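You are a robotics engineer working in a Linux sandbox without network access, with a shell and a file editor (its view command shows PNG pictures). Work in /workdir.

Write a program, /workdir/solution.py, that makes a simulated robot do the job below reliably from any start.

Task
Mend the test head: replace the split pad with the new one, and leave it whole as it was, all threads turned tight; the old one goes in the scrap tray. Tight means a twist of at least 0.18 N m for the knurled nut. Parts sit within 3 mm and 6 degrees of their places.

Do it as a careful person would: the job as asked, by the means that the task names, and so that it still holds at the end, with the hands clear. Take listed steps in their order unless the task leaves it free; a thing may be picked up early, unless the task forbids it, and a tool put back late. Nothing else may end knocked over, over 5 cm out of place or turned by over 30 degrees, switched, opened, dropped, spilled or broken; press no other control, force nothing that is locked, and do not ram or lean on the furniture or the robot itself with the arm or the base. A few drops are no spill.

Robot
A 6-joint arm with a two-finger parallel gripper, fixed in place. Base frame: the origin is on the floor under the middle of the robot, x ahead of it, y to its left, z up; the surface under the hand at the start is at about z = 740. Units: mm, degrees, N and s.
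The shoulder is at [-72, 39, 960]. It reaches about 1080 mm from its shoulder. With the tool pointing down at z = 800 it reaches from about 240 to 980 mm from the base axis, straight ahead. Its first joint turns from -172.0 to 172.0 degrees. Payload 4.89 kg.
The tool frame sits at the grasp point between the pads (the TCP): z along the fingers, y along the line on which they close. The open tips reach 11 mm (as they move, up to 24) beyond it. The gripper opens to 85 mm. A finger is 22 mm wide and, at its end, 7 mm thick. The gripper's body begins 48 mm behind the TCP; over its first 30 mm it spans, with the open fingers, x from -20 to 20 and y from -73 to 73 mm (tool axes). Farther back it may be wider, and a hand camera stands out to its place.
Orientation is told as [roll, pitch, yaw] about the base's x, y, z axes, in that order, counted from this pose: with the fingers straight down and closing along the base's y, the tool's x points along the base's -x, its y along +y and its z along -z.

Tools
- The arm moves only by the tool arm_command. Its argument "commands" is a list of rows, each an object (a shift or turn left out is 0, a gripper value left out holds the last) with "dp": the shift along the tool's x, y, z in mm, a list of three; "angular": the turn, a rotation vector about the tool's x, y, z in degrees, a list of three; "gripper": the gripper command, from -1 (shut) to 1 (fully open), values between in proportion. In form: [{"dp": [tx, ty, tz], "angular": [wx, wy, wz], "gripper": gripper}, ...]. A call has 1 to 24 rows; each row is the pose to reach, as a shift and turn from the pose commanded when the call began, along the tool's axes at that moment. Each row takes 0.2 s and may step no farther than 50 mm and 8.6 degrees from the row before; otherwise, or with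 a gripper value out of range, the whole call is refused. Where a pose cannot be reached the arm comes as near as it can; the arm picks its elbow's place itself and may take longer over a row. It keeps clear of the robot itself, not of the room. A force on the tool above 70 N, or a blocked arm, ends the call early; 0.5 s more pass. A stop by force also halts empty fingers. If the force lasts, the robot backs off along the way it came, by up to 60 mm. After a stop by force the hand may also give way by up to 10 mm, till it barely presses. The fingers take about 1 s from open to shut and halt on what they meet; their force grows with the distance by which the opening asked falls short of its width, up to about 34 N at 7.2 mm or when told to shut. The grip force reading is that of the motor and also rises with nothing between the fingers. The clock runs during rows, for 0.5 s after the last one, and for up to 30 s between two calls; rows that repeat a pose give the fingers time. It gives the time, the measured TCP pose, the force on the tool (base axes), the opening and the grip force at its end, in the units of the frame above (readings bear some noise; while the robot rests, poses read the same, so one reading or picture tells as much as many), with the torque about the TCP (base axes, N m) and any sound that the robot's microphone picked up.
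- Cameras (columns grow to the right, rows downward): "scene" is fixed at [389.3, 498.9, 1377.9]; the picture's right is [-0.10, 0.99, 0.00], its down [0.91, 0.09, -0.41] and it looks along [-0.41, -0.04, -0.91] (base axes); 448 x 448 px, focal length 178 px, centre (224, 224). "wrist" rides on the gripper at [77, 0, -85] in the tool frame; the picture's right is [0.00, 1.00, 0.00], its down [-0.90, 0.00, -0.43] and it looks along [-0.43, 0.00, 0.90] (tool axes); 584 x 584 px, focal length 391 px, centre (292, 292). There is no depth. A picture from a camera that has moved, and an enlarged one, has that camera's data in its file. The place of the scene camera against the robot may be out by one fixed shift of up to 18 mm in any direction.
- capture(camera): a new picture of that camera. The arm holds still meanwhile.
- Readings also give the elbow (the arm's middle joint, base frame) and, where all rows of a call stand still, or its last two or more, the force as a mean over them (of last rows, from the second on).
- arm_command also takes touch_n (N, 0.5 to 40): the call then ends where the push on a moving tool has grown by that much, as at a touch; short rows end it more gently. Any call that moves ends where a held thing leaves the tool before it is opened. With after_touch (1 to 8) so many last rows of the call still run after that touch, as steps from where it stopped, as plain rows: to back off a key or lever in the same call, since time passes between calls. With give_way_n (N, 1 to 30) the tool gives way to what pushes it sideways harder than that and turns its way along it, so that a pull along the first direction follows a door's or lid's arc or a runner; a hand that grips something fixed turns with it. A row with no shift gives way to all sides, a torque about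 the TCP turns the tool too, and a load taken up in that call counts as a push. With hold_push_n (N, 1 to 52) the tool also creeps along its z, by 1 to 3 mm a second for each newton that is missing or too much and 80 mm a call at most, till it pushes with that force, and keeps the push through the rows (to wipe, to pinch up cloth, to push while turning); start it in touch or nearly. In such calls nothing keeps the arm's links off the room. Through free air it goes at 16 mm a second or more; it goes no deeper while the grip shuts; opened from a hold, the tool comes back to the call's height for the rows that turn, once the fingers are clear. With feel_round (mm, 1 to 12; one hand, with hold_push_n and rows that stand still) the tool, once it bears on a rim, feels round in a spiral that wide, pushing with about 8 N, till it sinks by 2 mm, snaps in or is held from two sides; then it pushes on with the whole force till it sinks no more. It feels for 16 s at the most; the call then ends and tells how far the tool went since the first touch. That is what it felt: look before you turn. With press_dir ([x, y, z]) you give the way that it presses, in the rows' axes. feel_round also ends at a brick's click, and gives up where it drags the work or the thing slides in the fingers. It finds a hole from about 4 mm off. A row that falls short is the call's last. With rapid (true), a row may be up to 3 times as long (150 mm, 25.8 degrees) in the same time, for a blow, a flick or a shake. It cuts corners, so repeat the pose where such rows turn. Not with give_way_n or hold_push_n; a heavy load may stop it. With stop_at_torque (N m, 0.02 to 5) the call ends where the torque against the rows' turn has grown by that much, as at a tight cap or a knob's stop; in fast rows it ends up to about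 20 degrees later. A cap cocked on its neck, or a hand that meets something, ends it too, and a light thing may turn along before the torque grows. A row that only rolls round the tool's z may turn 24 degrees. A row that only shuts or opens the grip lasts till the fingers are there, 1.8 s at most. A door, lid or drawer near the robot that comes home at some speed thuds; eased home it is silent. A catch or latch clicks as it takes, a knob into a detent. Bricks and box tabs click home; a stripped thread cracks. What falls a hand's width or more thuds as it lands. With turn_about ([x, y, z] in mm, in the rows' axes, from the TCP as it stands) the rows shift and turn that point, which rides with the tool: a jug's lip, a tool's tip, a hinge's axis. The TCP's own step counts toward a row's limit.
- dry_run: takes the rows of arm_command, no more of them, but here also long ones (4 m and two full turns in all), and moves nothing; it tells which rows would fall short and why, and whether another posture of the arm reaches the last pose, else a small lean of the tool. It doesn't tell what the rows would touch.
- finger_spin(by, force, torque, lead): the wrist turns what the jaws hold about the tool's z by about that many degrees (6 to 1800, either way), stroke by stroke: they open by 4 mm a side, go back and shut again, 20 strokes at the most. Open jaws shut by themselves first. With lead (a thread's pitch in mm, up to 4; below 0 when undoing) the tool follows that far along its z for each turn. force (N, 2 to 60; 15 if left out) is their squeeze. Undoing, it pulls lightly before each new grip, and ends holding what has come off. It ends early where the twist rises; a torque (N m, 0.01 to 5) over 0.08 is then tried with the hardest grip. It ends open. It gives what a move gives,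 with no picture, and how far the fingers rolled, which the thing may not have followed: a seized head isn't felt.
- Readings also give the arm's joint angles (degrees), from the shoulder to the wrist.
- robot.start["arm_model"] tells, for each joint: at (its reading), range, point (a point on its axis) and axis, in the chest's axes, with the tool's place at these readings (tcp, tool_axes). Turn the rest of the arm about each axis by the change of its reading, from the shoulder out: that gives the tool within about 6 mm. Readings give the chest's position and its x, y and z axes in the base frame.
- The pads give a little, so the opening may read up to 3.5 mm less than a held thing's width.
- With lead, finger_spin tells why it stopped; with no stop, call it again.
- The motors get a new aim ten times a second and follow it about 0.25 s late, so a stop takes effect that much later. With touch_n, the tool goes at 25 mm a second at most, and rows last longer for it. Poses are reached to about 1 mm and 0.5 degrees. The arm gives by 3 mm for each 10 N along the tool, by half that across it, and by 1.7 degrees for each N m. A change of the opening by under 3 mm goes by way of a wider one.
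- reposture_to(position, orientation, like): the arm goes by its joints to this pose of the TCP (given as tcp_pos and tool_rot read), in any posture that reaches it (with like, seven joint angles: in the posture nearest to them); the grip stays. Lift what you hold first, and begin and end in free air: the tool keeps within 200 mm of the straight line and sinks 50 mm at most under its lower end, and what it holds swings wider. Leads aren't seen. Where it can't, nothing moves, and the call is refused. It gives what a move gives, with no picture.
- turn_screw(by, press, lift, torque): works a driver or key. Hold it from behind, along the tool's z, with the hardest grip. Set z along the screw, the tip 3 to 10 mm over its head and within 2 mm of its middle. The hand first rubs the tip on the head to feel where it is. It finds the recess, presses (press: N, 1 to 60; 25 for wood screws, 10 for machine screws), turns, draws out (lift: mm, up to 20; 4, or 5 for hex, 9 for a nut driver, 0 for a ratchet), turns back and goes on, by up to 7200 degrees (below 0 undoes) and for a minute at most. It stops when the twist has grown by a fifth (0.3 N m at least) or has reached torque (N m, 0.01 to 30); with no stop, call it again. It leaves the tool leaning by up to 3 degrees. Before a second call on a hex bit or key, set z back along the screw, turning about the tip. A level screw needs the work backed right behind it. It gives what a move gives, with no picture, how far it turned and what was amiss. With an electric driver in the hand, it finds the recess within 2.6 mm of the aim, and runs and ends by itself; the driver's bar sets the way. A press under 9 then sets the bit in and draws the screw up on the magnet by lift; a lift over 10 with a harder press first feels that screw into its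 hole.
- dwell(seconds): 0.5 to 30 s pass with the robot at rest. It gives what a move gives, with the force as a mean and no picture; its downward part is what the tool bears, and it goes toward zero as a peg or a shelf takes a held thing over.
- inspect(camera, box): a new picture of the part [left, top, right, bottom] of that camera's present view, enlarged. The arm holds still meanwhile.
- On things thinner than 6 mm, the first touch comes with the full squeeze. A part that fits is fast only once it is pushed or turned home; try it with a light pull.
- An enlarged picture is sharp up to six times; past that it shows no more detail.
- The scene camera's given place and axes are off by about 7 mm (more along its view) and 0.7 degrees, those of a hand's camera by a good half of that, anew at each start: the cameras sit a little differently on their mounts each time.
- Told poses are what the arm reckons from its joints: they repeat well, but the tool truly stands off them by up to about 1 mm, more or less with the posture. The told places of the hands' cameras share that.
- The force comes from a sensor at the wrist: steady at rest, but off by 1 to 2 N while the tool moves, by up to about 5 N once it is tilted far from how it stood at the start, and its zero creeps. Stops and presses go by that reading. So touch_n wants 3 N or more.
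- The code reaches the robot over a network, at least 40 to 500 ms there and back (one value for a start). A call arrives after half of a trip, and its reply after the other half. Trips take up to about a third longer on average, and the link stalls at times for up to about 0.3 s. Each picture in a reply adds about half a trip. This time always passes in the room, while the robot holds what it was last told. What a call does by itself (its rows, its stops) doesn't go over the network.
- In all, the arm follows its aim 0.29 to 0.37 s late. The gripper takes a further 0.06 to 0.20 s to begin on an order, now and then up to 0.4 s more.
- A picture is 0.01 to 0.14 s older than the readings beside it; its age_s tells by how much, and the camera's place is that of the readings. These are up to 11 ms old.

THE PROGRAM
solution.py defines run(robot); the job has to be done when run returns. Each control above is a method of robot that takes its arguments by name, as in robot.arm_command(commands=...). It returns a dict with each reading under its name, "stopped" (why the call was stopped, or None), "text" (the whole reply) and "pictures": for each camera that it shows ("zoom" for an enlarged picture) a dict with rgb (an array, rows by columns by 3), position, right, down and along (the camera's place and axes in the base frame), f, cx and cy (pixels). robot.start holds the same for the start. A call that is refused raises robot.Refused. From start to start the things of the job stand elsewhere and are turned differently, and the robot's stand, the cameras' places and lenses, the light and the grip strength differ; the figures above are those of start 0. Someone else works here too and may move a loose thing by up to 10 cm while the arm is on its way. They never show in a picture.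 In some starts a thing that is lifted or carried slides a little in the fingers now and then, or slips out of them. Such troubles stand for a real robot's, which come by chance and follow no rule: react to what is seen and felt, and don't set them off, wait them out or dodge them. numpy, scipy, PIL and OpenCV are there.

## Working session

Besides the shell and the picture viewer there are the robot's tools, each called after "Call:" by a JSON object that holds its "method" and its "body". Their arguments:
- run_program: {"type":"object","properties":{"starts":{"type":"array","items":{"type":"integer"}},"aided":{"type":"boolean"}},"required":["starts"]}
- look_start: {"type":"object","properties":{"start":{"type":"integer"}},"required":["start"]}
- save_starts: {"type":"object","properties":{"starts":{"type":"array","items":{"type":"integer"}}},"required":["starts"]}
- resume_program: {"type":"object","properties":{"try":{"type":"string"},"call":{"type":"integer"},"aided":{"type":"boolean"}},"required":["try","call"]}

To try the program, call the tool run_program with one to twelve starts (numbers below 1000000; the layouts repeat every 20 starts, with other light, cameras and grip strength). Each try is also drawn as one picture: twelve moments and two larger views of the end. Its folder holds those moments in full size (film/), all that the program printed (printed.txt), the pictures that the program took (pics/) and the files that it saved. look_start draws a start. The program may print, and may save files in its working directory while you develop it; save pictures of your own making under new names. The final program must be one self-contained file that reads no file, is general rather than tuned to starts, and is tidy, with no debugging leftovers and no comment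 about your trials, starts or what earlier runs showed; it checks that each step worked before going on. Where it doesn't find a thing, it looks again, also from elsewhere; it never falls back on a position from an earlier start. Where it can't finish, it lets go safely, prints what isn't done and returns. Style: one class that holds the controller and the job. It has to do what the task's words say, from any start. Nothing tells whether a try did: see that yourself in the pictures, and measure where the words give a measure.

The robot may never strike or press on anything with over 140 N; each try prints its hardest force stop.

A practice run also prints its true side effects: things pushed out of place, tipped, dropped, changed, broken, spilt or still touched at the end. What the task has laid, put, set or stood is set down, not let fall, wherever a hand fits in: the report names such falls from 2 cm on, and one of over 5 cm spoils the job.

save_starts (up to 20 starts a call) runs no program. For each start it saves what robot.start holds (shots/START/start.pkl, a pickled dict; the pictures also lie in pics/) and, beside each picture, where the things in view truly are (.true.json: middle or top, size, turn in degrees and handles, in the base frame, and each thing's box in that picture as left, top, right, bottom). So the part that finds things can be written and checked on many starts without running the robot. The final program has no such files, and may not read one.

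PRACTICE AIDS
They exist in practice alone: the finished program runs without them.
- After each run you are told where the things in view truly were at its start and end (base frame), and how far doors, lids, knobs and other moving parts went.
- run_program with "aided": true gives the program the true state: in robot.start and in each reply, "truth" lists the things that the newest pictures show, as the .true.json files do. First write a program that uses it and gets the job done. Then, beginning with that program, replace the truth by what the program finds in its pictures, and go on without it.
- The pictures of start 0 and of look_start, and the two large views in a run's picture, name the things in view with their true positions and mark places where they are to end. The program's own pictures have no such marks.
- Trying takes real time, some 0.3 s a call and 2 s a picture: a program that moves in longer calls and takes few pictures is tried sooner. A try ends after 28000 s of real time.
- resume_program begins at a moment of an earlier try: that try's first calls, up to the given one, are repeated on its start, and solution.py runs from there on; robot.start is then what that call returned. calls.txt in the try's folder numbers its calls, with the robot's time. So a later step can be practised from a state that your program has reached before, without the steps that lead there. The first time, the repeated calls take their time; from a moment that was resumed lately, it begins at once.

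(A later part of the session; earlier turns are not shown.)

```bash
cd /workdir && wc -l core.py && sed -n 1,420p core.py
```

```text
1191 core.py
"""Mends the test head: its split seal pad goes in the scrap tray, the new one in its place.

The head is stripped (nuts, holder, nose, pad) and built up again in the leaflet's order.
Everything is found with the wrist camera, by colour first and then by fitting the outline
of the part. Lengths are in mm and angles in degrees. A part's pose (p, R) is the middle
of its foot and its axes.
"""
from types import SimpleNamespace

import cv2
import numpy as np
from scipy.optimize import least_squares
from scipy.spatial.transform import Rotation

EX, EY, UP = np.eye(3)
TOOL_DOWN = np.diag([-1.0, 1.0, -1.0])

# profile: (radius, height) up the outside; half: half length and width; width: between the
# fingers; waist: height of the grip; floor: lowest height for the fingertips; rests: tilts
# at which it can lie; seat: its foot over the bench when fitted; entry: top of what it goes over.
NUT = SimpleNamespace(profile=((7.7, 0), (7.7, 6), (13.04, 6.01), (13.6, 7), (13.6, 17), (13.04, 18)),
                      bore=3.3, half=(14, 14), height=18, width=27.5, waist=12, floor=3.5,
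                      rests=(0, 44, 90, 180), seat=99, entry=108.5)
NOSE = SimpleNamespace(profile=((10.5, 0), (10.5, 10), (5.5, 18)),
                       bore=3.32, half=(10.5, 10.5), height=18, width=20.8, waist=5.5, floor=1.8,
                       rests=(0, 90, 180), seat=106, entry=115)
PAD = SimpleNamespace(profile=((19.05, 0), (19.05, 8.8), (13.37, 8.81), (13.37, 23.45), (11.83, 24.93)),
                      bore=5.54, half=(19, 19), height=24.93, width=26.6, waist=17, floor=11,
                      rests=(0, 111, 180), seat=80, entry=115)
HOLDER = SimpleNamespace(profile=None, holes=((-53, 3.6), (0, 14.28), (53, 3.6)),
                         half=(68, 22), height=10, width=44, waist=5.5, floor=1.3,
                         rests=(0,), seat=89, entry=124)
# name: shape, colour, place along the head
PARTS = {"first nut": (NUT, "grey", -53), "second nut": (NUT, "grey", 53),
         "holder": (HOLDER, "blue", 0), "nose": (NOSE, "grey", 0),
         "split pad": (PAD, "brown", 0), "new pad": (PAD, "orange", 0)}
NUTS = ("first nut", "second nut")
# The fixed body of the head and the tray as boxes: middle (x, y), half length, half width, top.
HEAD_BODY = ((0, 0, 85, 50, 16), (0, 0, 34, 52, 52), (0, 0, 70, 26, 72), (0, 0, 19, 19, 80),
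             (-53, 0, 6, 6, 109), (0, 0, 5, 5, 115), (53, 0, 6, 6, 109))
TRAY_HALF, TRAY_RIM, TRAY_FLOOR = (60, 50), 26, 4
TRAY_BODY = ((0, 0, *TRAY_HALF, TRAY_FLOOR), (-58, 0, 2, 50, TRAY_RIM), (58, 0, 2, 50, TRAY_RIM),
             (0, -48, 60, 2, TRAY_RIM), (0, 48, 60, 2, TRAY_RIM))
# Ranges of hue, saturation and value.
COLOURS = {"mat": ((145, 198), (0.17, 0.6), (0.1, 2)), "blue": ((202, 235), (0.42, 1), (0.1, 2)),
           "red": ((-15, 11), (0.5, 1), (0.1, 2)), "orange": ((14, 34), (0.68, 1), (0.25, 2)),
           "brown": ((12, 36), (0.3, 0.68), (0.08, 0.75)), "grey": ((-40, 320), (0, 0.17), (0.2, 2))}
MAT_TINT = np.array([0.69, 1.0, 0.974])

PITCH, THREAD_START = 1.0, 6.0      # a nut rests this far over its seat before it is turned
ROW_TURN, ROW_ROLL, STROKE = 8.2, 22.5, 270
SNUG, TIGHT = 0.08, 0.27            # N m; the task asks for 0.18
SHUT, WIDE = 0.0, 85.0
ATTEMPTS = 12


class Mender:
    """The controller and the job."""

    class Retry(Exception):
        """A step went wrong in a way that a new look and a new grip may mend."""

    class Unfinished(Exception):
        """The job can't go on."""

    def __init__(self, robot):
        self.robot = robot
        self.reading = robot.start
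        self.arm = robot.start["arm_model"]
        self.p, self.R = self.measured()                # the commanded pose of the tool
        self.mount = np.zeros(6)                        # true camera against the told one
        self.shift = np.zeros(3)                        # told camera against the told tool
        self.grip = None                                # the tool in the told camera's frame
        self.gain = np.ones(3, np.float32)              # white balance
        self.idle = np.zeros(2)                         # the sensor's zero of push and twist
        self.bench = 740.0                              # a first guess, measured later
        self.head = self.tray = self.held = None
        self.nose_fast = True
        self.at = {}                                    # last known pose of each part
        self.cell, self.corner = 4.0, -1200.0           # a map of the bench
        ticks = np.arange(self.corner, -self.corner, self.cell)
        self.grid = np.stack(np.meshgrid(ticks, ticks, indexing="ij"), -1)
        self.mat = np.zeros(self.grid.shape[:2], bool)  # ever seen bare
        self.bare = self.mat.copy()                     # bare when last seen
        self.known = self.mat.copy()                    # bare or under a known thing
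        self.beyond = np.full(self.mat.shape, 1e3)      # signed distance out of the known part
        self.first_view = self.develop(robot.start["pictures"]["wrist"])
        self.balance(self.first_view)

    # ------------------------------------------------------------------ geometry

    @staticmethod
    def pose(p, R, **more):
        return SimpleNamespace(p=np.array(p, float), R=R, **more)

    @staticmethod
    def turn(vector):
        return cv2.Rodrigues(np.radians(np.asarray(vector, float)))[0]

    @staticmethod
    def turn_vector(R):
        return Rotation.from_matrix(R).as_rotvec(degrees=True)

    @staticmethod
    def wrap(angle):
        return (angle + 180) % 360 - 180

    @staticmethod
    def bearing(v):
        return np.degrees(np.arctan2(v[1], v[0]))

    @staticmethod
    def tilt(R):
        return np.degrees(np.arccos(np.clip(R[2, 2], -1, 1)))

    def axes(self, yaw, lean=0.0):
        """Axes turned by yaw about the vertical, with z leaning toward their x."""
        return self.turn(UP * yaw) @ self.turn(EY * lean)

    def mid_yaw(self, p):
        """The tool's yaw at p with the last joint in the middle of its range."""
        pivot = np.add(self.reading["chest position"], self.arm["point"][0])
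        swing = self.bearing(p - pivot) - self.bearing(self.reading["tcp_pos"] - pivot)
        return self.reading["joint angles"][0] + self.wrap(swing)

    def split(self, p, R):
        """A tool orientation as a lean (rotation vector) and a yaw that the wrist can reach."""
        side = np.cross(UP, -R[:, 2])
        lean = side / max(np.linalg.norm(side), 1e-9) * self.tilt(R @ TOOL_DOWN)
        yaw = self.bearing(self.turn(-lean) @ -R[:, 0])
        mid = self.mid_yaw(p)
        return lean, mid + self.wrap(yaw - mid)

    def line(self, p0, R0, p1, R1, step=40.0):
        """Tool poses from one pose to another, a row apart; a large turn begins with a quick roll."""
        (lean0, yaw0), (lean1, yaw1) = self.split(p0, R0), self.split(p1, R1)
        bend = np.linalg.norm(lean1 - lean0)
        n = int(max(np.linalg.norm(p1 - p0) / step, bend / ROW_TURN)) + 1
        roll = np.sign(yaw1 - yaw0) * max(abs(yaw1 - yaw0) + bend - n * ROW_TURN, 0)
        states = [(p0, lean0, yaw) for yaw in np.linspace(yaw0, yaw0 + roll, int(np.ceil(abs(roll) / ROW_ROLL)) + 1)[1:]]
        states += [(p0 + (p1 - p0) * t, lean0 + (lean1 - lean0) * t, (yaw0 + roll) * (1 - t) + yaw1 * t)
                   for t in np.arange(1, n + 1) / n]
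        return [(p, self.turn(lean) @ self.axes(yaw) @ TOOL_DOWN) for p, lean, yaw in states]

    @staticmethod
    def tip(opening):
        """How far the fingertips reach beyond the TCP."""
        return np.interp(opening, (0, 21, 29, 38, 47, 60, 85), (23.5, 23.5, 23.1, 22.3, 21.0, 18.6, 10.6))

    @staticmethod
    def lowest(shape, R):
        """The height of a part's lowest point over its foot when it is turned to R."""
        if not shape.profile:
            return -np.abs(R[2, :2]) @ shape.half
        return min(z * R[2, 2] - r * np.hypot(*R[2, :2]) for r, z in shape.profile)

    def foreground(self):
        """A point of the bench between the robot and the head."""
        return self.head.p - self.axes(self.bearing(self.head.p))[:, 0] * 160

    def seat(self, name):
        shape, _, along = PARTS[name]
        return self.head.p + self.head.R @ [along, 0, shape.seat]

    def on_head(self, name):
        """Whether the part was last known on or right over its stud."""
        return name in self.at and np.linalg.norm((self.at[name].p - self.seat(name))[:2]) < 5

    # ------------------------------------------------------------------ reach and room

    def chain(self, joints):
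        """The joints' points and axes and the tool's pose at these joint angles."""
        R, shift = np.array(self.reading["chest axes"]).T, np.array(self.reading["chest position"])
        points, axes = [], []
        for point, axis, angle in zip(self.arm["point"], self.arm["axis"], joints - self.arm["at"]):
            points.append(shift + R @ point)
            axes.append(R @ axis)
            R = R @ self.turn(np.multiply(axis, angle))
            shift = points[-1] - R @ point
        return np.array(points), np.array(axes), shift + R @ self.arm["tcp"], R @ np.transpose(self.arm["tool_axes"])

    def reaches(self, p, R):
        """Whether the arm gets to this pose with its joints at ease and its wrist well over the bench."""
        joints = np.array(self.reading["joint angles"], float)
        low, high = np.transpose(self.arm["range"])
        low, high = low + (6, 6, 0, 18, 6, 195, 6), high - (6, 6, 0, 12, 6, 15, 6)
        for aim_p, aim_R in self.line(self.p, self.R, p, R)[::2] + [(p, R)] * 5:
            points, axes, now_p, now_R = self.chain(joints)
            miss = np.r_[aim_p - now_p, 200 * np.radians(self.turn_vector(aim_R @ now_R.T))]
            jacobian = np.c_[np.cross(axes, now_p - points), 200 * axes].T
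            change = np.degrees(np.linalg.lstsq(jacobian, miss, rcond=1e-3)[0])
            joints = np.clip(joints + np.clip(change, -25, 25), low, high)
        return np.linalg.norm(miss) < 1 and points[4:, 2].min() > self.bench + 70 and points[4, 2] > self.bench + 110

    def within_reach(self, p, R):
        """The point p, drawn toward the middle of the workspace as far as the arm needs."""
        radius = np.linalg.norm(p[:2])
        inward = np.r_[p[:2], 0] / radius * np.sign(550 - radius)
        for distance in range(0, 500, 15):
            if self.reaches(p + inward * distance, R):
                return p + inward * distance
        raise self.Retry("a place is out of reach")

    def boxes(self, skip=None):
        """The known things on the bench as boxes: middle, axes, half length and width, top."""
        boxes = [(thing.p + thing.R @ (x, y, 0), thing.R, half, self.bench + top)
                 for thing, body in ((self.head, HEAD_BODY), (self.tray, TRAY_BODY)) if thing
                 for x, y, *half, top in body]
        for name, pose in self.at.items():
            if name not in (skip, self.held and self.held.name):
                shape = PARTS[name][0]
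                middle = pose.p + pose.R[:, 2] * shape.height / 2
                top = middle[2] + np.abs(pose.R[2]) @ (*shape.half, shape.height / 2)
                boxes.append((middle, self.axes(self.bearing(pose.R[:, 1]) - 90), shape.half, top))
        return boxes

    def room(self, centres, radii, skip=None, floor=False):
        """The least gap between some balls and what stands on the bench.

        Whatever bounds the bare mat is taken to rise as steeply as the leaflet does.
        """
        height = centres[:, 2] - self.bench
        i, j = np.clip((centres[:, :2] - self.corner) / self.cell + 0.5, 0, len(self.mat) - 1).astype(int).T
        gaps = [np.maximum((height - 2 * self.beyond[i, j]) / 5 ** 0.5, height - 270)]
        gaps += [height] if floor else []
        for middle, axes, half, top in self.boxes(skip):
            out = np.c_[np.abs((centres - middle) @ axes)[:, :2] - half, centres[:, 2] - top]
            gaps.append(np.linalg.norm(np.maximum(out, 0), axis=1) + np.minimum(out.max(1), 0))
        return np.min(np.array(gaps) - radii)

    def distances(self):
        """For each cell of the map, how far it is from the nearest known thing."""
        nearest = np.full(self.mat.shape, np.inf)
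        for middle, axes, half, _ in self.boxes():
            out = np.abs((self.grid - middle[:2]) @ axes[:2, :2]) - half
            nearest = np.minimum(nearest, np.linalg.norm(np.maximum(out, 0), axis=-1))
        return nearest

    def chart(self):
        """Works out where the bench is known to bear nothing tall."""
        self.known |= self.mat | (self.distances() < 20)
        if self.head:                                   # the leaflet stands behind the head
            self.known |= np.linalg.norm(self.grid, axis=-1) < np.linalg.norm(self.head.p[:2]) - 40
        self.beyond = self.depth(~self.known) - self.depth(self.known)

    def depth(self, region):
        return cv2.distanceTransform(region.astype(np.uint8), cv2.DIST_L2, 5) * self.cell

    def held_points(self):
        """Points round the held part, in the tool's frame."""
        shape = PARTS[self.held.name][0]
        box = [(x * shape.half[0], y * shape.half[1], z)
               for x in np.linspace(-1, 1, 5) for y in (-1, 0, 1) for z in (0, shape.height)]
        return self.held.p + np.array(box) @ self.held.R.T

    def hand_room(self, poses, opening=None, skip=None):
        """The least gap round the hand, its camera and its load over these tool poses."""
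        opening = self.reading["opening"] if opening is None else opening
        half, tip = opening / 2, self.tip(opening)
        fingers = [(x, side * y, z, r) for side in (-1, 1) for x, y, z, r in (
            (-7, half + 4, tip - 4, 5), (7, half + 4, tip - 4, 5), (0, half + 6, tip - 24, 13),
            (0, half + 14, tip - 50, 19))]
        fingers += [(*point, 0) for point in self.held_points()] if self.held else []
        body = [(0, -48, -68, 24), (0, 48, -68, 24), (0, 0, -100, 42), (78, 0, -92, 33),
                (0, 0, -170, 45), (0, 0, -245, 65)]
        gaps = []
        for balls, floor in ((np.array(fingers), False), (np.array(body), True)):
            centres = np.vstack([p + balls[:, :3] @ R.T for p, R in poses])
            gaps.append(self.room(centres, np.tile(balls[:, 3], len(poses)), skip, floor))
        return min(gaps)

    # ------------------------------------------------------------------ motion

    def measured(self):
        R = Rotation.from_euler("xyz", self.reading["tool_rot"], degrees=True).as_matrix()
        return np.array(self.reading["tcp_pos"], float), R @ TOOL_DOWN

    def load(self):
        """The upward push on the tool and the twist against a clockwise turn."""
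        return (self.reading.get("mean force", self.reading["force"])[2], self.reading["torque"][2]) - self.idle

    def rows(self, poses):
        """As many of these poses (p, R and maybe an opening) as go into one call, as its rows."""
        rows, angular, last = [], np.zeros(3), self.R
        for p, R, *opening in poses[:24]:
            vector = self.turn_vector(self.R.T @ R)
            if np.linalg.norm(vector - angular) > 180:
                vector *= 1 - 360 / np.linalg.norm(vector)
            if np.linalg.norm(vector - angular) > np.linalg.norm(self.turn_vector(last.T @ R)) + 0.3:
                break
            angular, last = vector, R
            rows.append({"dp": (self.R.T @ (p - self.p)).round(3).tolist(), "angular": angular.round(3).tolist()})
            if opening and opening[0] is not None:
                rows[-1]["gripper"] = float(np.clip(opening[0] / WIDE * 2 - 1, -1, 1))
        return rows

    def follow(self, poses, **options):
        """Takes the tool through these poses; tells why it was stopped, if it was."""
        while poses:
            rows = self.rows(poses)
            end, poses = poses[len(rows) - 1][:2], poses[len(rows):]
            self.reading = self.robot.arm_command(commands=rows, **options)
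            stopped = self.reading["stopped"]
            if stopped and "on the row's line" in stopped:
                way = end[0] - self.p
                self.p = self.p + way * ((self.measured()[0] - self.p) @ way) / max(way @ way, 1e-9)
            else:
                self.p, self.R = self.measured() if stopped else end
            self.listen()
            self.check_hold()
            if stopped:
                return stopped
        return None

    def listen(self):
        """The nose snaps as it takes hold of its pin and pops as it leaves it."""
        sounds = str(self.reading.get("heard"))
        if "snap" in sounds or "pop" in sounds:
            self.nose_fast = sounds.rfind("snap") > sounds.rfind("pop")

    def check_hold(self):
        """Notes where the held part is, and notices when the fingers have lost it."""
        if self.held:
            name, (p, R) = self.held.name, self.measured()
            self.at[name] = self.pose(p + R @ self.held.p, R @ self.held.R)
            if self.reading["opening"] < 8 or "left the tool" in (self.reading["stopped"] or ""):
                self.held = None
                raise self.Retry(f"the {name} slipped out of the fingers")

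    def move(self, p, R=None, step=40.0, rest=0, **options):
        R = self.R if R is None else R
        return self.follow(self.line(self.p, self.R, p, R, step) + [(p, R)] * rest, **options)

    def touch(self, p, step=2.0, force=4.0):
        """Goes toward p till something is felt; tells whether it was."""
        return bool(self.move(p, step=step, touch_n=force))

    def rolled(self, angle, rise=0.0, step=ROW_ROLL):
        """The poses of a roll about the tool's z, clockwise from above, with a steady rise."""
        n = int(np.ceil(abs(angle) / step)) or 1
        return [(self.p + UP * rise * k / n, self.R @ self.turn(UP * angle * k / n)) for k in range(1, n + 1)]

    def fingers(self, opening):
        if opening > SHUT:
            self.held = None
        self.follow([(self.p, self.R, opening)])

    def travel(self, p, R, opening=None):
        """Up, across and down to a pose in free air, no higher than the things between require."""
        widest = max(self.reading["opening"], opening or 0)
        levels = np.arange(max(self.p[2], p[2]), max(self.p[2], p[2], self.bench + 320) + 1, 12)
        for level in levels:
            over = [np.r_[end[:2], level] for end in (self.p, p)]
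            if self.hand_room([(over[0], self.R)] + self.line(over[0], self.R, over[1], R, 15), widest) > 10:
                break
        stops = [(self.p, self.R)]
        if level > self.p[2] + 1:
            stops.append((self.within_reach(over[0], self.R), self.R))
        if level > p[2] + 1:
            stops.append((self.within_reach(over[1], R), R))
        poses = []
        for start, end in zip(stops, stops[1:] + [(p, R)]):
            poses += self.line(*start, *end) + [end]
        stopped = self.follow([(*poses[0], opening)] + poses[1:])
        if stopped:
            raise self.Retry(f"a move was cut short ({stopped})")
        self.trim()

    def trim(self):
        """In free air, draws the reckoned command and the sensor's zero toward the readings."""
        p, R = self.measured()
        self.p = self.p + 0.5 * (p - self.p)
        self.R = self.turn(0.5 * self.turn_vector(R @ self.R.T)) @ self.R
        self.idle += 0.4 * self.load()

    # ------------------------------------------------------------------ pictures

    def eye(self, view, mount=None):
        """Sets the true place of a view's camera."""
        mount = self.mount if mount is None else mount
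        view.p = view.told.p - self.shift + view.told.R @ mount[:3]
        view.R = view.told.R @ self.turn(mount[3:6])
        return view

    @staticmethod
    def project(view, points):
        local = (points - view.p) @ view.R
        return local[..., :2] / np.maximum(local[..., 2:], 1.0) * view.f + view.centre

    @staticmethod
    def cast(view, pixels, z):
        """Where the rays through these pixels meet the level z."""
        rays = np.c_[(pixels - view.centre) / view.f, np.ones(len(pixels))] @ view.R.T
        return view.p + rays * ((z - view.p[2]) / np.minimum(rays[:, 2:], -0.05))

    @staticmethod
    def sample(image, pixels):
        return cv2.remap(image, pixels.astype(np.float32), None, cv2.INTER_LINEAR)

    def develop(self, picture):
        """A picture with its camera, its colours, its edges and the part that the hand leaves open."""
        told = self.pose(picture["position"], np.transpose([picture[key] for key in ("right", "down", "along")]))
        tool = self.pose(*self.measured())
        if self.grip:
            tool = self.pose(told.p - self.shift + told.R @ self.grip.p, told.R @ self.grip.R)
        view = self.eye(SimpleNamespace(told=told, f=picture["f"], tool=tool,
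                                        centre=np.array([picture["cx"], picture["cy"]]) - 0.5))
        view.rgb = cv2.GaussianBlur(np.asarray(picture["rgb"], np.float32), (0, 0), 1.0)
        view.hsv = cv2.cvtColor(view.rgb * self.gain / 255, cv2.COLOR_RGB2HSV)
        view.hsv[..., 0] = (view.hsv[..., 0] + 40) % 360 - 40
        view.tone = 22 * np.sqrt(view.rgb + 10)
        view.edges = self.edge_field(view.tone)
        half, tip = self.reading["opening"] / 2, self.tip(self.reading["opening"])
        view.open = np.ones(view.rgb.shape[:2], np.uint8)
        for side in (-1, 1):
            self.hide(view, view.open, [(sign * x, side * y, z) for sign in (-1, 1) for x, y, z in (
                (11.5, half, tip + 0.5), (11.5, half + 10, tip + 0.5), (20, half + 38, tip - 45),
                (20, 78, -60), (20, half, -60))])
        return view
```

```bash
cd /workdir && sed -n 420,800p core.py
```

```text
    def hide(self, view, mask, points):
        """Clears from the mask what lies behind these points of the tool's frame."""
        pixels = self.project(view, view.tool.p + np.array(points) @ view.tool.R.T)
        cv2.fillConvexPoly(mask, cv2.convexHull(pixels.round().astype(np.int32)), 0)

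    def edge_field(self, tone):
        """Thin edges as vectors of twice their normal's angle, at most 1 long."""
        tone = cv2.GaussianBlur(tone, (0, 0), 0.8)
        gy, gx = np.gradient(tone, axis=(0, 1))
        double = np.stack([(gx * gx - gy * gy).mean(-1), 2 * (gx * gy).mean(-1)], -1)
        power = np.linalg.norm(double, axis=-1)
        angle = np.arctan2(double[..., 1], double[..., 0]) / 2
        normal = np.stack([np.cos(angle), np.sin(angle)], -1)
        pixels = np.stack(np.meshgrid(*map(np.arange, power.shape[::-1])), -1)
        ridge = (power >= self.sample(power, pixels + normal)) & (power >= self.sample(power, pixels - normal))
        return (double * (ridge / (power + 4 + 6 * np.median(power)))[..., None]).astype(np.float32)

    @staticmethod
    def coloured(view, colour):
        low, high = np.transpose(COLOURS[colour])
        return ((view.hsv >= low) & (view.hsv <= high)).all(-1).astype(np.uint8) & view.open

    def balance(self, view):
        """Takes the camera's colour cast from the bench mat."""
        mat = (np.abs(view.hsv[..., 0] - 168) < 32) & (view.hsv[..., 1] > 0.15) & (view.hsv[..., 2] > 0.25)
        if mat.mean() > 0.1:
            gain = MAT_TINT / np.median(view.rgb[mat], axis=0)
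            self.gain = (gain / gain[1]).astype(np.float32)

    def capture(self):
        """A whole wrist picture, which also goes into the map of the bench."""
        view = self.develop(self.robot.capture(camera="wrist")["pictures"]["wrist"])
        if self.held:
            self.hide(view, view.open, self.held_points())
        pixels = self.project(view, np.dstack([self.grid, np.full(self.mat.shape, self.bench)]))
        seen = self.sample(cv2.erode(view.open, np.ones((9, 9)), borderValue=0), pixels) > 0
        self.bare[seen] = self.sample(cv2.medianBlur(self.coloured(view, "mat"), 5), pixels)[seen] > 0
        self.mat |= cv2.morphologyEx(self.bare.astype(np.uint8), cv2.MORPH_OPEN, np.ones((5, 5))) > 0
        self.chart()
        return view

    def zoom(self, point, radius):
        """An enlarged wrist picture of what lies within radius of a point."""
        start, (p, R) = self.first_view, self.measured()
        as_at_start = start.tool.p + start.tool.R @ R.T @ (point - p)
        size = len(start.rgb)
        half = int(np.clip(radius * start.f / max((as_at_start - start.p) @ start.R[:, 2], 1), size / 12, size / 2))
        u, v = (int(c) for c in np.clip(self.project(start, as_at_start), half, size - half))
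        reply = self.robot.inspect(camera="wrist", box=[u - half, v - half, u + half, v + half])
        return self.develop(reply["pictures"]["zoom"])

    def look_from(self, point, height, yaw=None):
        """Brings the camera about this high over a point, which then shows clear of the fingers."""
        R = self.axes(self.easy_yaw(point) if yaw is None else yaw) @ TOOL_DOWN
        p = point - R[:, 0] * (77 - 0.2 * height) + UP * (height - 85)
        opening = None if self.held else WIDE
        while self.hand_room([(p, R)], opening) < 15:
            p = p + UP * 15
        self.travel(self.within_reach(p, R), R, opening)

    def easy_yaw(self, p):
        """The yaw nearest to the present one that leaves the wrist some play at p."""
        mid = self.mid_yaw(p)
        return np.clip(self.split(self.p, self.R)[1], mid - STROKE / 2, mid + STROKE / 2)

    # ------------------------------------------------------------------ fitting outlines

    @staticmethod
    def inside(shape, points):
        x, y, z = np.moveaxis(points, -1, 0)
        within = (z > 0.05) & (z < shape.height - 0.05)
        if shape.profile:
            radii, heights = np.transpose(shape.profile)
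            r = np.hypot(x, y)
            return within & (r > shape.bore + 0.05) & (r < np.interp(z, heights, radii) - 0.05)
        for along, radius in shape.holes:
            within &= np.hypot(x - along, y) > radius + 0.05
        return within & (np.abs(x) < shape.half[0] - 0.05) & (np.abs(y) < shape.half[1] - 0.05)

    @staticmethod
    def curves(shape, eye):
        """Rows of point and tangent along a shape's creases and along its contour as seen from eye."""
        def circle(x, radius, z):
            a = np.linspace(0, 2 * np.pi, int(20 + 2 * radius), endpoint=False)
            return np.c_[x + radius * np.cos(a), radius * np.sin(a), z + 0 * a, -np.sin(a), np.cos(a), 0 * a]

        def segment(a, b, spacing):
            way = np.subtract(b, a)
            length = np.linalg.norm(way)
            t = np.arange(spacing / 2, length, spacing)[:, None] / length
            return np.c_[a + t * way, np.tile(way / length, (len(t), 1))]

        if not shape.profile:
            corners = np.array([(1, 1), (-1, 1), (-1, -1), (1, -1), (1, 1)]) * shape.half
            return np.vstack([curve for z in (0, shape.height) for curve in
                              [circle(x, radius, z) for x, radius in shape.holes]
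                              + [segment((*a, z), (*b, z), 3) for a, b in zip(corners, corners[1:])]])
        profile = np.array([(shape.bore, 0), *shape.profile, (shape.bore, shape.height)])
        normals = np.diff(profile, axis=0)[:, ::-1] * (1, -1)
        normals /= np.linalg.norm(normals, axis=1, keepdims=True)
        found = [circle(0, shape.bore, 0), circle(0, shape.bore, shape.height)]
        for (r, z), (r2, z2), below, above in zip(profile[1:], profile[2:], normals, normals[1:]):
            ring = circle(0, r, z)
            sight = np.c_[ring[:, :2] @ eye[:2] / r - r, eye[2] - ring[:, 2]]
            found.append(ring[(below @ above < 0.8) | ((sight @ below) * (sight @ above) < 0)])
            graze = (r - above[1] * (eye[2] - z) / max(above[0], 1e-6)) / max(np.hypot(*eye[:2]), 1e-6)
            if above[0] > 0.1 and abs(graze) < 1:
                for a in np.arctan2(eye[1], eye[0]) + np.arccos(graze) * np.array([-1, 1]):
                    found.append(segment((r * np.cos(a), r * np.sin(a), z), (r2 * np.cos(a), r2 * np.sin(a), z2), 1.5))
        return np.vstack(found)

    def outline(self, view, model, pose):
        """The edge points and tangents of a model, a list of (shape, offset), that the view shows."""
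        eye = pose.R.T @ (view.p - pose.p)
        rows = np.vstack([self.curves(shape, eye - offset) + np.r_[offset, 0, 0, 0] for shape, offset in model])
        sight = eye - rows[:, :3]
        sight /= np.linalg.norm(sight, axis=1, keepdims=True)
        rays = rows[:, None, :3] + sight[:, None] * np.r_[0.4, 0.8, 1.4, 2:46:2][:, None]
        rows = rows[~np.any([self.inside(shape, rays - offset) for shape, offset in model], axis=(0, 2))]
        points, tangents = pose.p + rows[:, :3] @ pose.R.T, rows[:, 3:] @ pose.R.T
        shown = self.sample(view.open, self.project(view, points)[None])[0] > 0
        return points[shown], tangents[shown]

    def trace(self, view, points, tangents):
        pixels = self.project(view, points)
        normals = (self.project(view, points + 0.1 * tangents) - pixels)[:, ::-1] * (1, -1)
        return pixels, normals / np.maximum(np.linalg.norm(normals, axis=1, keepdims=True), 1e-9)

    def snap(self, view, pixels, normals, reach):
        """For each pixel, the offset along its normal to the likeliest edge, and that edge's weight."""
        steps = np.arange(-np.ceil(reach) - 3, np.ceil(reach) + 3.1, 0.5)
        across = pixels[:, None] + normals[:, None] * steps[:, None]
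        along = (normals[:, ::-1] * (1, -1))[:, None]
        tones = np.mean([self.sample(view.tone, across + along * k) for k in (-1.5, 0, 1.5)], axis=0)
        slope = np.sqrt(((tones[:, 4:] - tones[:, :-4]) ** 2).mean(-1)) / 2
        left, mid, right, steps = slope[:, :-2], slope[:, 1:-1], slope[:, 2:], steps[3:-3]
        merit = ((mid >= left) & (mid > right)) * np.sqrt(mid) * mid / (mid + 2) * np.exp(-0.5 * (steps / reach) ** 2)
        best = np.arange(len(pixels)), merit.argmax(1)
        bend = np.minimum(left[best] + right[best] - 2 * mid[best], -1e-6)
        offsets = steps[best[1]] + np.clip(0.25 * (left[best] - right[best]) / bend, -0.5, 0.5)
        return offsets, (merit[best] > 0) * mid[best] ** 2 / (mid[best] ** 2 + 2.5)

    def refine(self, view, model, pose, moves, turns, slack):
        """Draws the model onto the picture's edges; support is the share of its outline that is seen."""
        scale = view.f / np.linalg.norm(pose.p - view.p)
        near = max(0.35 * scale, 1.2)
        for reach in np.maximum(slack * scale * np.array([1, 1, 0.7, 0.5, 0.35, 0.25, 0.25]), 1.5 * near):
            points, tangents = self.outline(view, model, pose)
            if len(points) < 25:
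                return self.pose(pose.p, pose.R, support=0.0)
            pixels, normals = self.trace(view, points, tangents)
            offsets, weights = self.snap(view, pixels, normals, reach)
            flows = list(moves) + [np.cross(np.radians(axis), points - pose.p) for axis in turns]
            slopes = np.transpose([((self.project(view, points + 0.1 * flow) - pixels) * normals).sum(1) * 10
                                   for flow in flows])
            change = np.zeros(len(flows))
            for spread in reach * np.array([1, 0.5, 0.3, 0.3]):
                w = weights / (1 + ((offsets - slopes @ change) / spread) ** 2) ** 2
                change = np.linalg.solve(slopes.T * w @ slopes + np.eye(len(flows)) * 0.01 * scale ** 2,
                                         slopes.T @ (w * offsets))
            spin = change[len(moves):] @ np.reshape(turns, (-1, 3))
            pose = self.pose(pose.p + change[:len(moves)] @ np.array(moves), self.turn(spin) @ pose.R)
        fits = weights * np.exp(-((offsets - slopes @ change) / near) ** 2)
        return self.pose(pose.p, pose.R, support=fits.mean())

    def match(self, view, model, guesses, span, moves=(EX, EY), turns=()):
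        """The model's best pose, sought within span of the guesses along the first two moves."""
        scale = view.f / np.linalg.norm(guesses[0].p - view.p)
        ticks = np.linspace(-span, span, 21)
        shifts = (ticks[:, None, None] * moves[0] + ticks[:, None] * moves[1]).reshape(-1, 3)
        field = cv2.GaussianBlur(view.edges, (0, 0), max(0.06 * span * scale, 1.2))
        rough = []
        for guess in guesses:
            points, tangents = self.outline(view, model, guess)
            if len(points) >= 25:
                nx, ny = self.trace(view, points, tangents)[1].T
                found = self.sample(field, self.project(view, points + shifts[:, None]))
                scores = (found[..., 0] * (nx * nx - ny * ny) + found[..., 1] * 2 * nx * ny).mean(1)
                rough.append(self.pose(guess.p + shifts[scores.argmax()], guess.R, score=scores.max()))
        fine = [self.refine(view, model, pose, moves, turns, max(0.15 * span, 1.2))
                for pose in sorted(rough, key=lambda pose: -pose.score)[:3]]
        return max(fine, key=lambda pose: pose.support, default=self.pose(guesses[0].p, guesses[0].R, support=0.0))

    def match_part(self, view, name, *search):
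        """As match, for one part; support is nil where the part's colour isn't there."""
        shape, colour, _ = PARTS[name]
        pose = self.match(view, [(shape, np.zeros(3))], *search)
        if pose.support:
            pixels = self.project(view, self.outline(view, [(shape, np.zeros(3))], pose)[0])
            body = cv2.fillConvexPoly(np.zeros_like(view.open), cv2.convexHull(pixels.astype(np.int32)), 1) & view.open
            pose.support *= (self.coloured(view, colour) & body).sum() > 0.3 * body.sum()
        return pose

    def patches(self, view, colour, height, least, most):
        """Patches of a colour, with mat or tray beside them, whose length and width lie between these."""
        mask = cv2.morphologyEx(self.coloured(view, colour), cv2.MORPH_OPEN, np.ones((3, 3)))
        mask = cv2.morphologyEx(mask, cv2.MORPH_CLOSE, np.ones((5, 5)))
        ground_colour, found = self.coloured(view, "mat") | self.coloured(view, "red"), []
        for contour in cv2.findContours(mask, cv2.RETR_EXTERNAL, cv2.CHAIN_APPROX_SIMPLE)[0]:
            ground = self.cast(view, contour[:, 0], self.bench + height)[:, :2].astype(np.float32)
            middle, size, yaw = cv2.minAreaRect(ground)
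            size, yaw = (size, yaw) if size[0] >= size[1] else (size[::-1], yaw + 90)
            if np.less(size, least).any() or np.greater(size, most).any():
                continue
            rim = cv2.drawContours(np.zeros_like(mask), [contour], 0, 1, 15) > mask
            if ground_colour[rim].mean() > 0.15 and cv2.contourArea(ground) > 0.3 * size[0] * size[1]:
                found.append(self.pose((*middle, self.bench), self.axes(yaw), size=size))
        return found

    # ------------------------------------------------------------------ finding things

    def search(self, point, near=True):
        """Whole pictures of the bench at a point, and then farther and farther round it."""
        point = np.r_[point[:2], self.bench]
        if near:
            self.look_from(point, 260)
            yield self.capture()
        for radius, count, swing in ((0, 1, 40), (0, 1, -60), (210, 6, 0), (430, 10, 0)):
            for k in range(count):
                aim = point + self.axes(self.bearing(point) + 360 * k / count)[:, 0] * radius
                if 330 < np.linalg.norm(aim[:2]) < 1050:
                    self.look_from(aim, 370, self.mid_yaw(aim) + swing)
                    yield self.capture()

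    @staticmethod
    def head_model(names):
        return [(PARTS[name][0], np.array([PARTS[name][2], 0, PARTS[name][0].seat], float)) for name in names]

    def rough_place(self):
        """Where the scene camera shows something blue amid the mat, or else a point ahead of the arm."""
        view = self.develop(self.robot.start["pictures"]["scene"])
        view.open[:] = 1
        blue, mat = self.coloured(view, "blue"), self.coloured(view, "mat")
        pixels = self.project(view, np.dstack([self.grid, np.full(self.mat.shape, self.bench + 40)]))
        blue, mat = (self.sample(mask.astype(np.float32), pixels) for mask in (blue & (view.hsv[..., 1] > 0.52), mat))
        merit = cv2.blur(blue, (25, 25)) * np.minimum(cv2.blur(mat, (100, 100)), 0.4) ** 3
        merit[np.abs(np.linalg.norm(self.grid, axis=-1) - 680) > 300] = 0
        if merit.max() < 1e-3:
            return self.p * 680 / np.linalg.norm(self.p[:2])
        return self.grid[np.unravel_index(merit.argmax(), merit.shape)]

    def find_head(self):
        model = self.head_model((*NUTS, "holder", "nose"))
        for view in self.search(self.rough_place(), near=False):
            self.balance(view)
            for patch in self.patches(view, "blue", 60, (115, 40), (300, 220)):
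                guesses = [self.pose(patch.p, self.axes(yaw)) for yaw in range(-90, 90, 5)]
                head = self.match(view, model, guesses, 45, (EX, EY), (UP,))
                close = self.zoom(head.p + UP * HOLDER.seat, 95)
                sight = (close.p - head.p - UP * HOLDER.seat) / (close.p[2] - head.p[2] - HOLDER.seat)
                guesses = [self.pose(head.p + sight * rise, head.R) for rise in range(-30, 31, 6)]
                head = self.match(close, model, guesses, 10, (EX, EY, sight), (UP,))
                if head.support > 0.45:
                    return head
        raise self.Unfinished("the test head was not found")

    def set_head(self, p, R):
        self.head, self.bench = self.pose(p, R), p[2]
        self.at.update({name: self.pose(self.seat(name), R) for name in PARTS if name != "new pad"})

    def calibrate(self):
        """Finds the head's exact pose and the camera's true mount, from seven views and one touch."""
        whole, rounds = self.head_model((*NUTS, "holder", "nose")), self.head_model((*NUTS, "nose"))
        sightings, levels = [], []
        for swing, along, height in ((0, 0, 260), (-120, -53, 180), (-120, 53, 180), (0, 65, 180),
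                                     (0, -65, 180), (120, 53, 180), (120, -53, 180)):
            R = self.axes(self.mid_yaw(self.head.p) + swing) @ TOOL_DOWN
            p = self.head.p + self.head.R[:, 0] * along + R @ [15, 0, -height]
            self.travel(self.within_reach(p, R), R, WIDE)
            view = self.zoom(self.head.p + UP * NOSE.seat, 80)
            seen = self.match(view, whole, [self.head], 12, (EX, EY, UP), (UP,))
            if seen.support > 0.4:
                points, tangents = self.outline(view, rounds, seen)
                local = (points - seen.p) @ seen.R
                tops = local[:, 2] > NUT.seat + NUT.height - 0.1
                pixels, normals = self.trace(view, points[tops], tangents[tops])
                offsets, weights = self.snap(view, pixels, normals, 3)
                sightings.append((view, local[tops], pixels + normals * offsets[:, None], normals * weights[:, None]))
                levels.append(seen.p[2])
        if len(sightings) < 5:
            raise self.Retry("the test head was not seen clearly")
        self.relate([view for view, *_ in sightings])
        self.adjust(sightings, np.median(levels))
        self.adjust(sightings, self.bench + self.feel_top(NUTS[0], 1.2))

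    def feel_top(self, name, give):
        """Presses on a part of the head with shut fingers; tells how much higher than its seat it stands."""
        top = self.seat(name) + UP * (PARTS[name][0].height + self.tip(SHUT))
        self.travel(top + UP * 28, self.axes(self.easy_yaw(top)) @ TOOL_DOWN, SHUT)
        if not self.touch(top - UP * 19):
            raise self.Retry(f"the {name} was not felt where it was seen")
        self.move(self.p - UP * give, step=1.5, rest=1)
        felt = self.measured()[0][2] - top[2]
        self.move(self.p + UP * 22, step=11)
        return felt

    def relate(self, views):
        """Finds how the told camera stands to the told tool: a rigid link and a shift in the base frame."""
        links = np.vstack([np.c_[EX, EY, -view.told.R] for view in views])
        fit = np.linalg.lstsq(links, np.concatenate([view.told.p - view.tool.p for view in views]), rcond=None)[0]
        self.shift = np.r_[fit[:2], 0]
        turns = Rotation.from_matrix([view.told.R.T @ view.tool.R for view in views])
        self.grip = self.pose(fit[2:], turns.mean().as_matrix())

    def adjust(self, sightings, bench):
        """Fits mount and head to the sighted edges, given the height of the bench."""
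        def misses(x):
            edges = [((self.project(self.eye(view, x), (*x[6:8], bench) + local @ self.axes(x[8]).T) - pixels)
                      * normals).sum(1) for view, local, pixels, normals in sightings]
            return np.concatenate(edges + [x[:3] * 0.05])

        start = np.r_[self.mount, self.head.p[:2], self.bearing(self.head.R[:, 0])]
        fit = least_squares(misses, least_squares(misses, start).x, loss="cauchy", f_scale=0.6)
        if np.median(np.abs(fit.fun)) > 1.2:
            raise self.Retry("the views of the test head disagree")
        self.mount = fit.x[:6]
        self.eye(self.first_view)
        self.set_head((*fit.x[6:8], bench), self.axes(fit.x[8]))

    def find_tray(self):
        for view in self.search((self.tray or self.head).p, near=bool(self.tray)):
            trays = self.patches(view, "red", TRAY_RIM - 2, (108, 88), (138, 120))
            if trays:
                self.tray = min(trays, key=lambda tray: np.linalg.norm(tray.p - self.head.p))
                return view
        raise self.Unfinished("the scrap tray was not found")

    def in_tray(self, p):
        return bool(self.tray) and (np.abs((p - self.tray.p) @ self.tray.R)[:2] < np.subtract(TRAY_HALF, 8)).all()

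    def see_on_head(self, name):
        """The part's pose on its stud, or None if it isn't there."""
        shape, seat = PARTS[name][0], self.seat(name)
        R = self.axes(self.easy_yaw(seat)) @ TOOL_DOWN
        self.travel(np.r_[seat[:2], self.bench + 165], R, WIDE)
        view = self.zoom(seat + UP * shape.height, shape.half[0] + 20)
        if shape is HOLDER:                             # the pad and the nose stand in its middle hole
            column = [self.axes(yaw)[:, 0] * 15 + UP * z for yaw in range(0, 360, 45) for z in (0, 30)]
            self.hide(view, view.open, (seat + column - view.tool.p) @ view.tool.R)
        guesses = [self.pose(seat + UP * rise, self.head.R) for rise in np.arange(-1, shape.entry - shape.seat, 1.5)]
        pose = self.match_part(view, name, guesses, 1.5, (R[:, 1], UP))
        return pose if pose.support > 0.4 else None

    def see_lying(self, name, point):
        """The part's pose where it lies near a point, whichever way up, or None if it isn't there."""
        shape = PARTS[name][0]
        ground = self.bench + TRAY_FLOOR * self.in_tray(point)
        view = self.zoom(np.r_[point[:2], ground + shape.height / 2], shape.half[0] + 22)
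        found = []
        for tilt in shape.rests:
            yaws = range(0, 180, 4) if shape is HOLDER else range(0, 360, 10) if tilt % 180 else [0]
            guesses = []
            for yaw in yaws:
                R = self.axes(yaw, tilt)
                guesses.append(self.pose((*(point - R[:, 2] * shape.height / 2)[:2], ground - self.lowest(shape, R)), R))
            found.append(self.match_part(view, name, guesses, 12, (EX, EY), (UP,) * (len(yaws) > 1)))
        pose = max(found, key=lambda pose: pose.support)
        return pose if pose.support > 0.45 else None

    def locate(self, name):
        """Looks for a part where it was last known and then all round, and notes its pose."""
        shape, colour, _ = PARTS[name]
        last = self.at.get(name, self.head)
        pose = self.see_on_head(name) if name in self.at and np.linalg.norm(last.p - self.seat(name)) < 70 else None
        others = [other.p for key, other in self.at.items() if key != name and PARTS[key][1] == colour]
        sizes = ((120, 35), (155, 65)) if shape is HOLDER else ((12, 7), (52, 48))
        for view in () if pose else self.search(last.p, near=name in self.at):
            patches = self.patches(view, colour, shape.height * 0.7, *sizes)
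            for patch in sorted(patches, key=lambda patch: np.linalg.norm(patch.p - last.p))[:6]:
                if not pose and all(np.linalg.norm(patch.p - other) > 12 for other in others):
                    pose = self.see_lying(name, patch.p)
            if pose:
                break
        if not pose:
            raise self.Unfinished(f"the {name} was not found")
        if shape is HOLDER and pose.R[:, 0] @ last.R[:, 0] < 0:
            pose.R = pose.R @ self.axes(180)
        self.at[name] = pose
        self.chart()
        return pose
```

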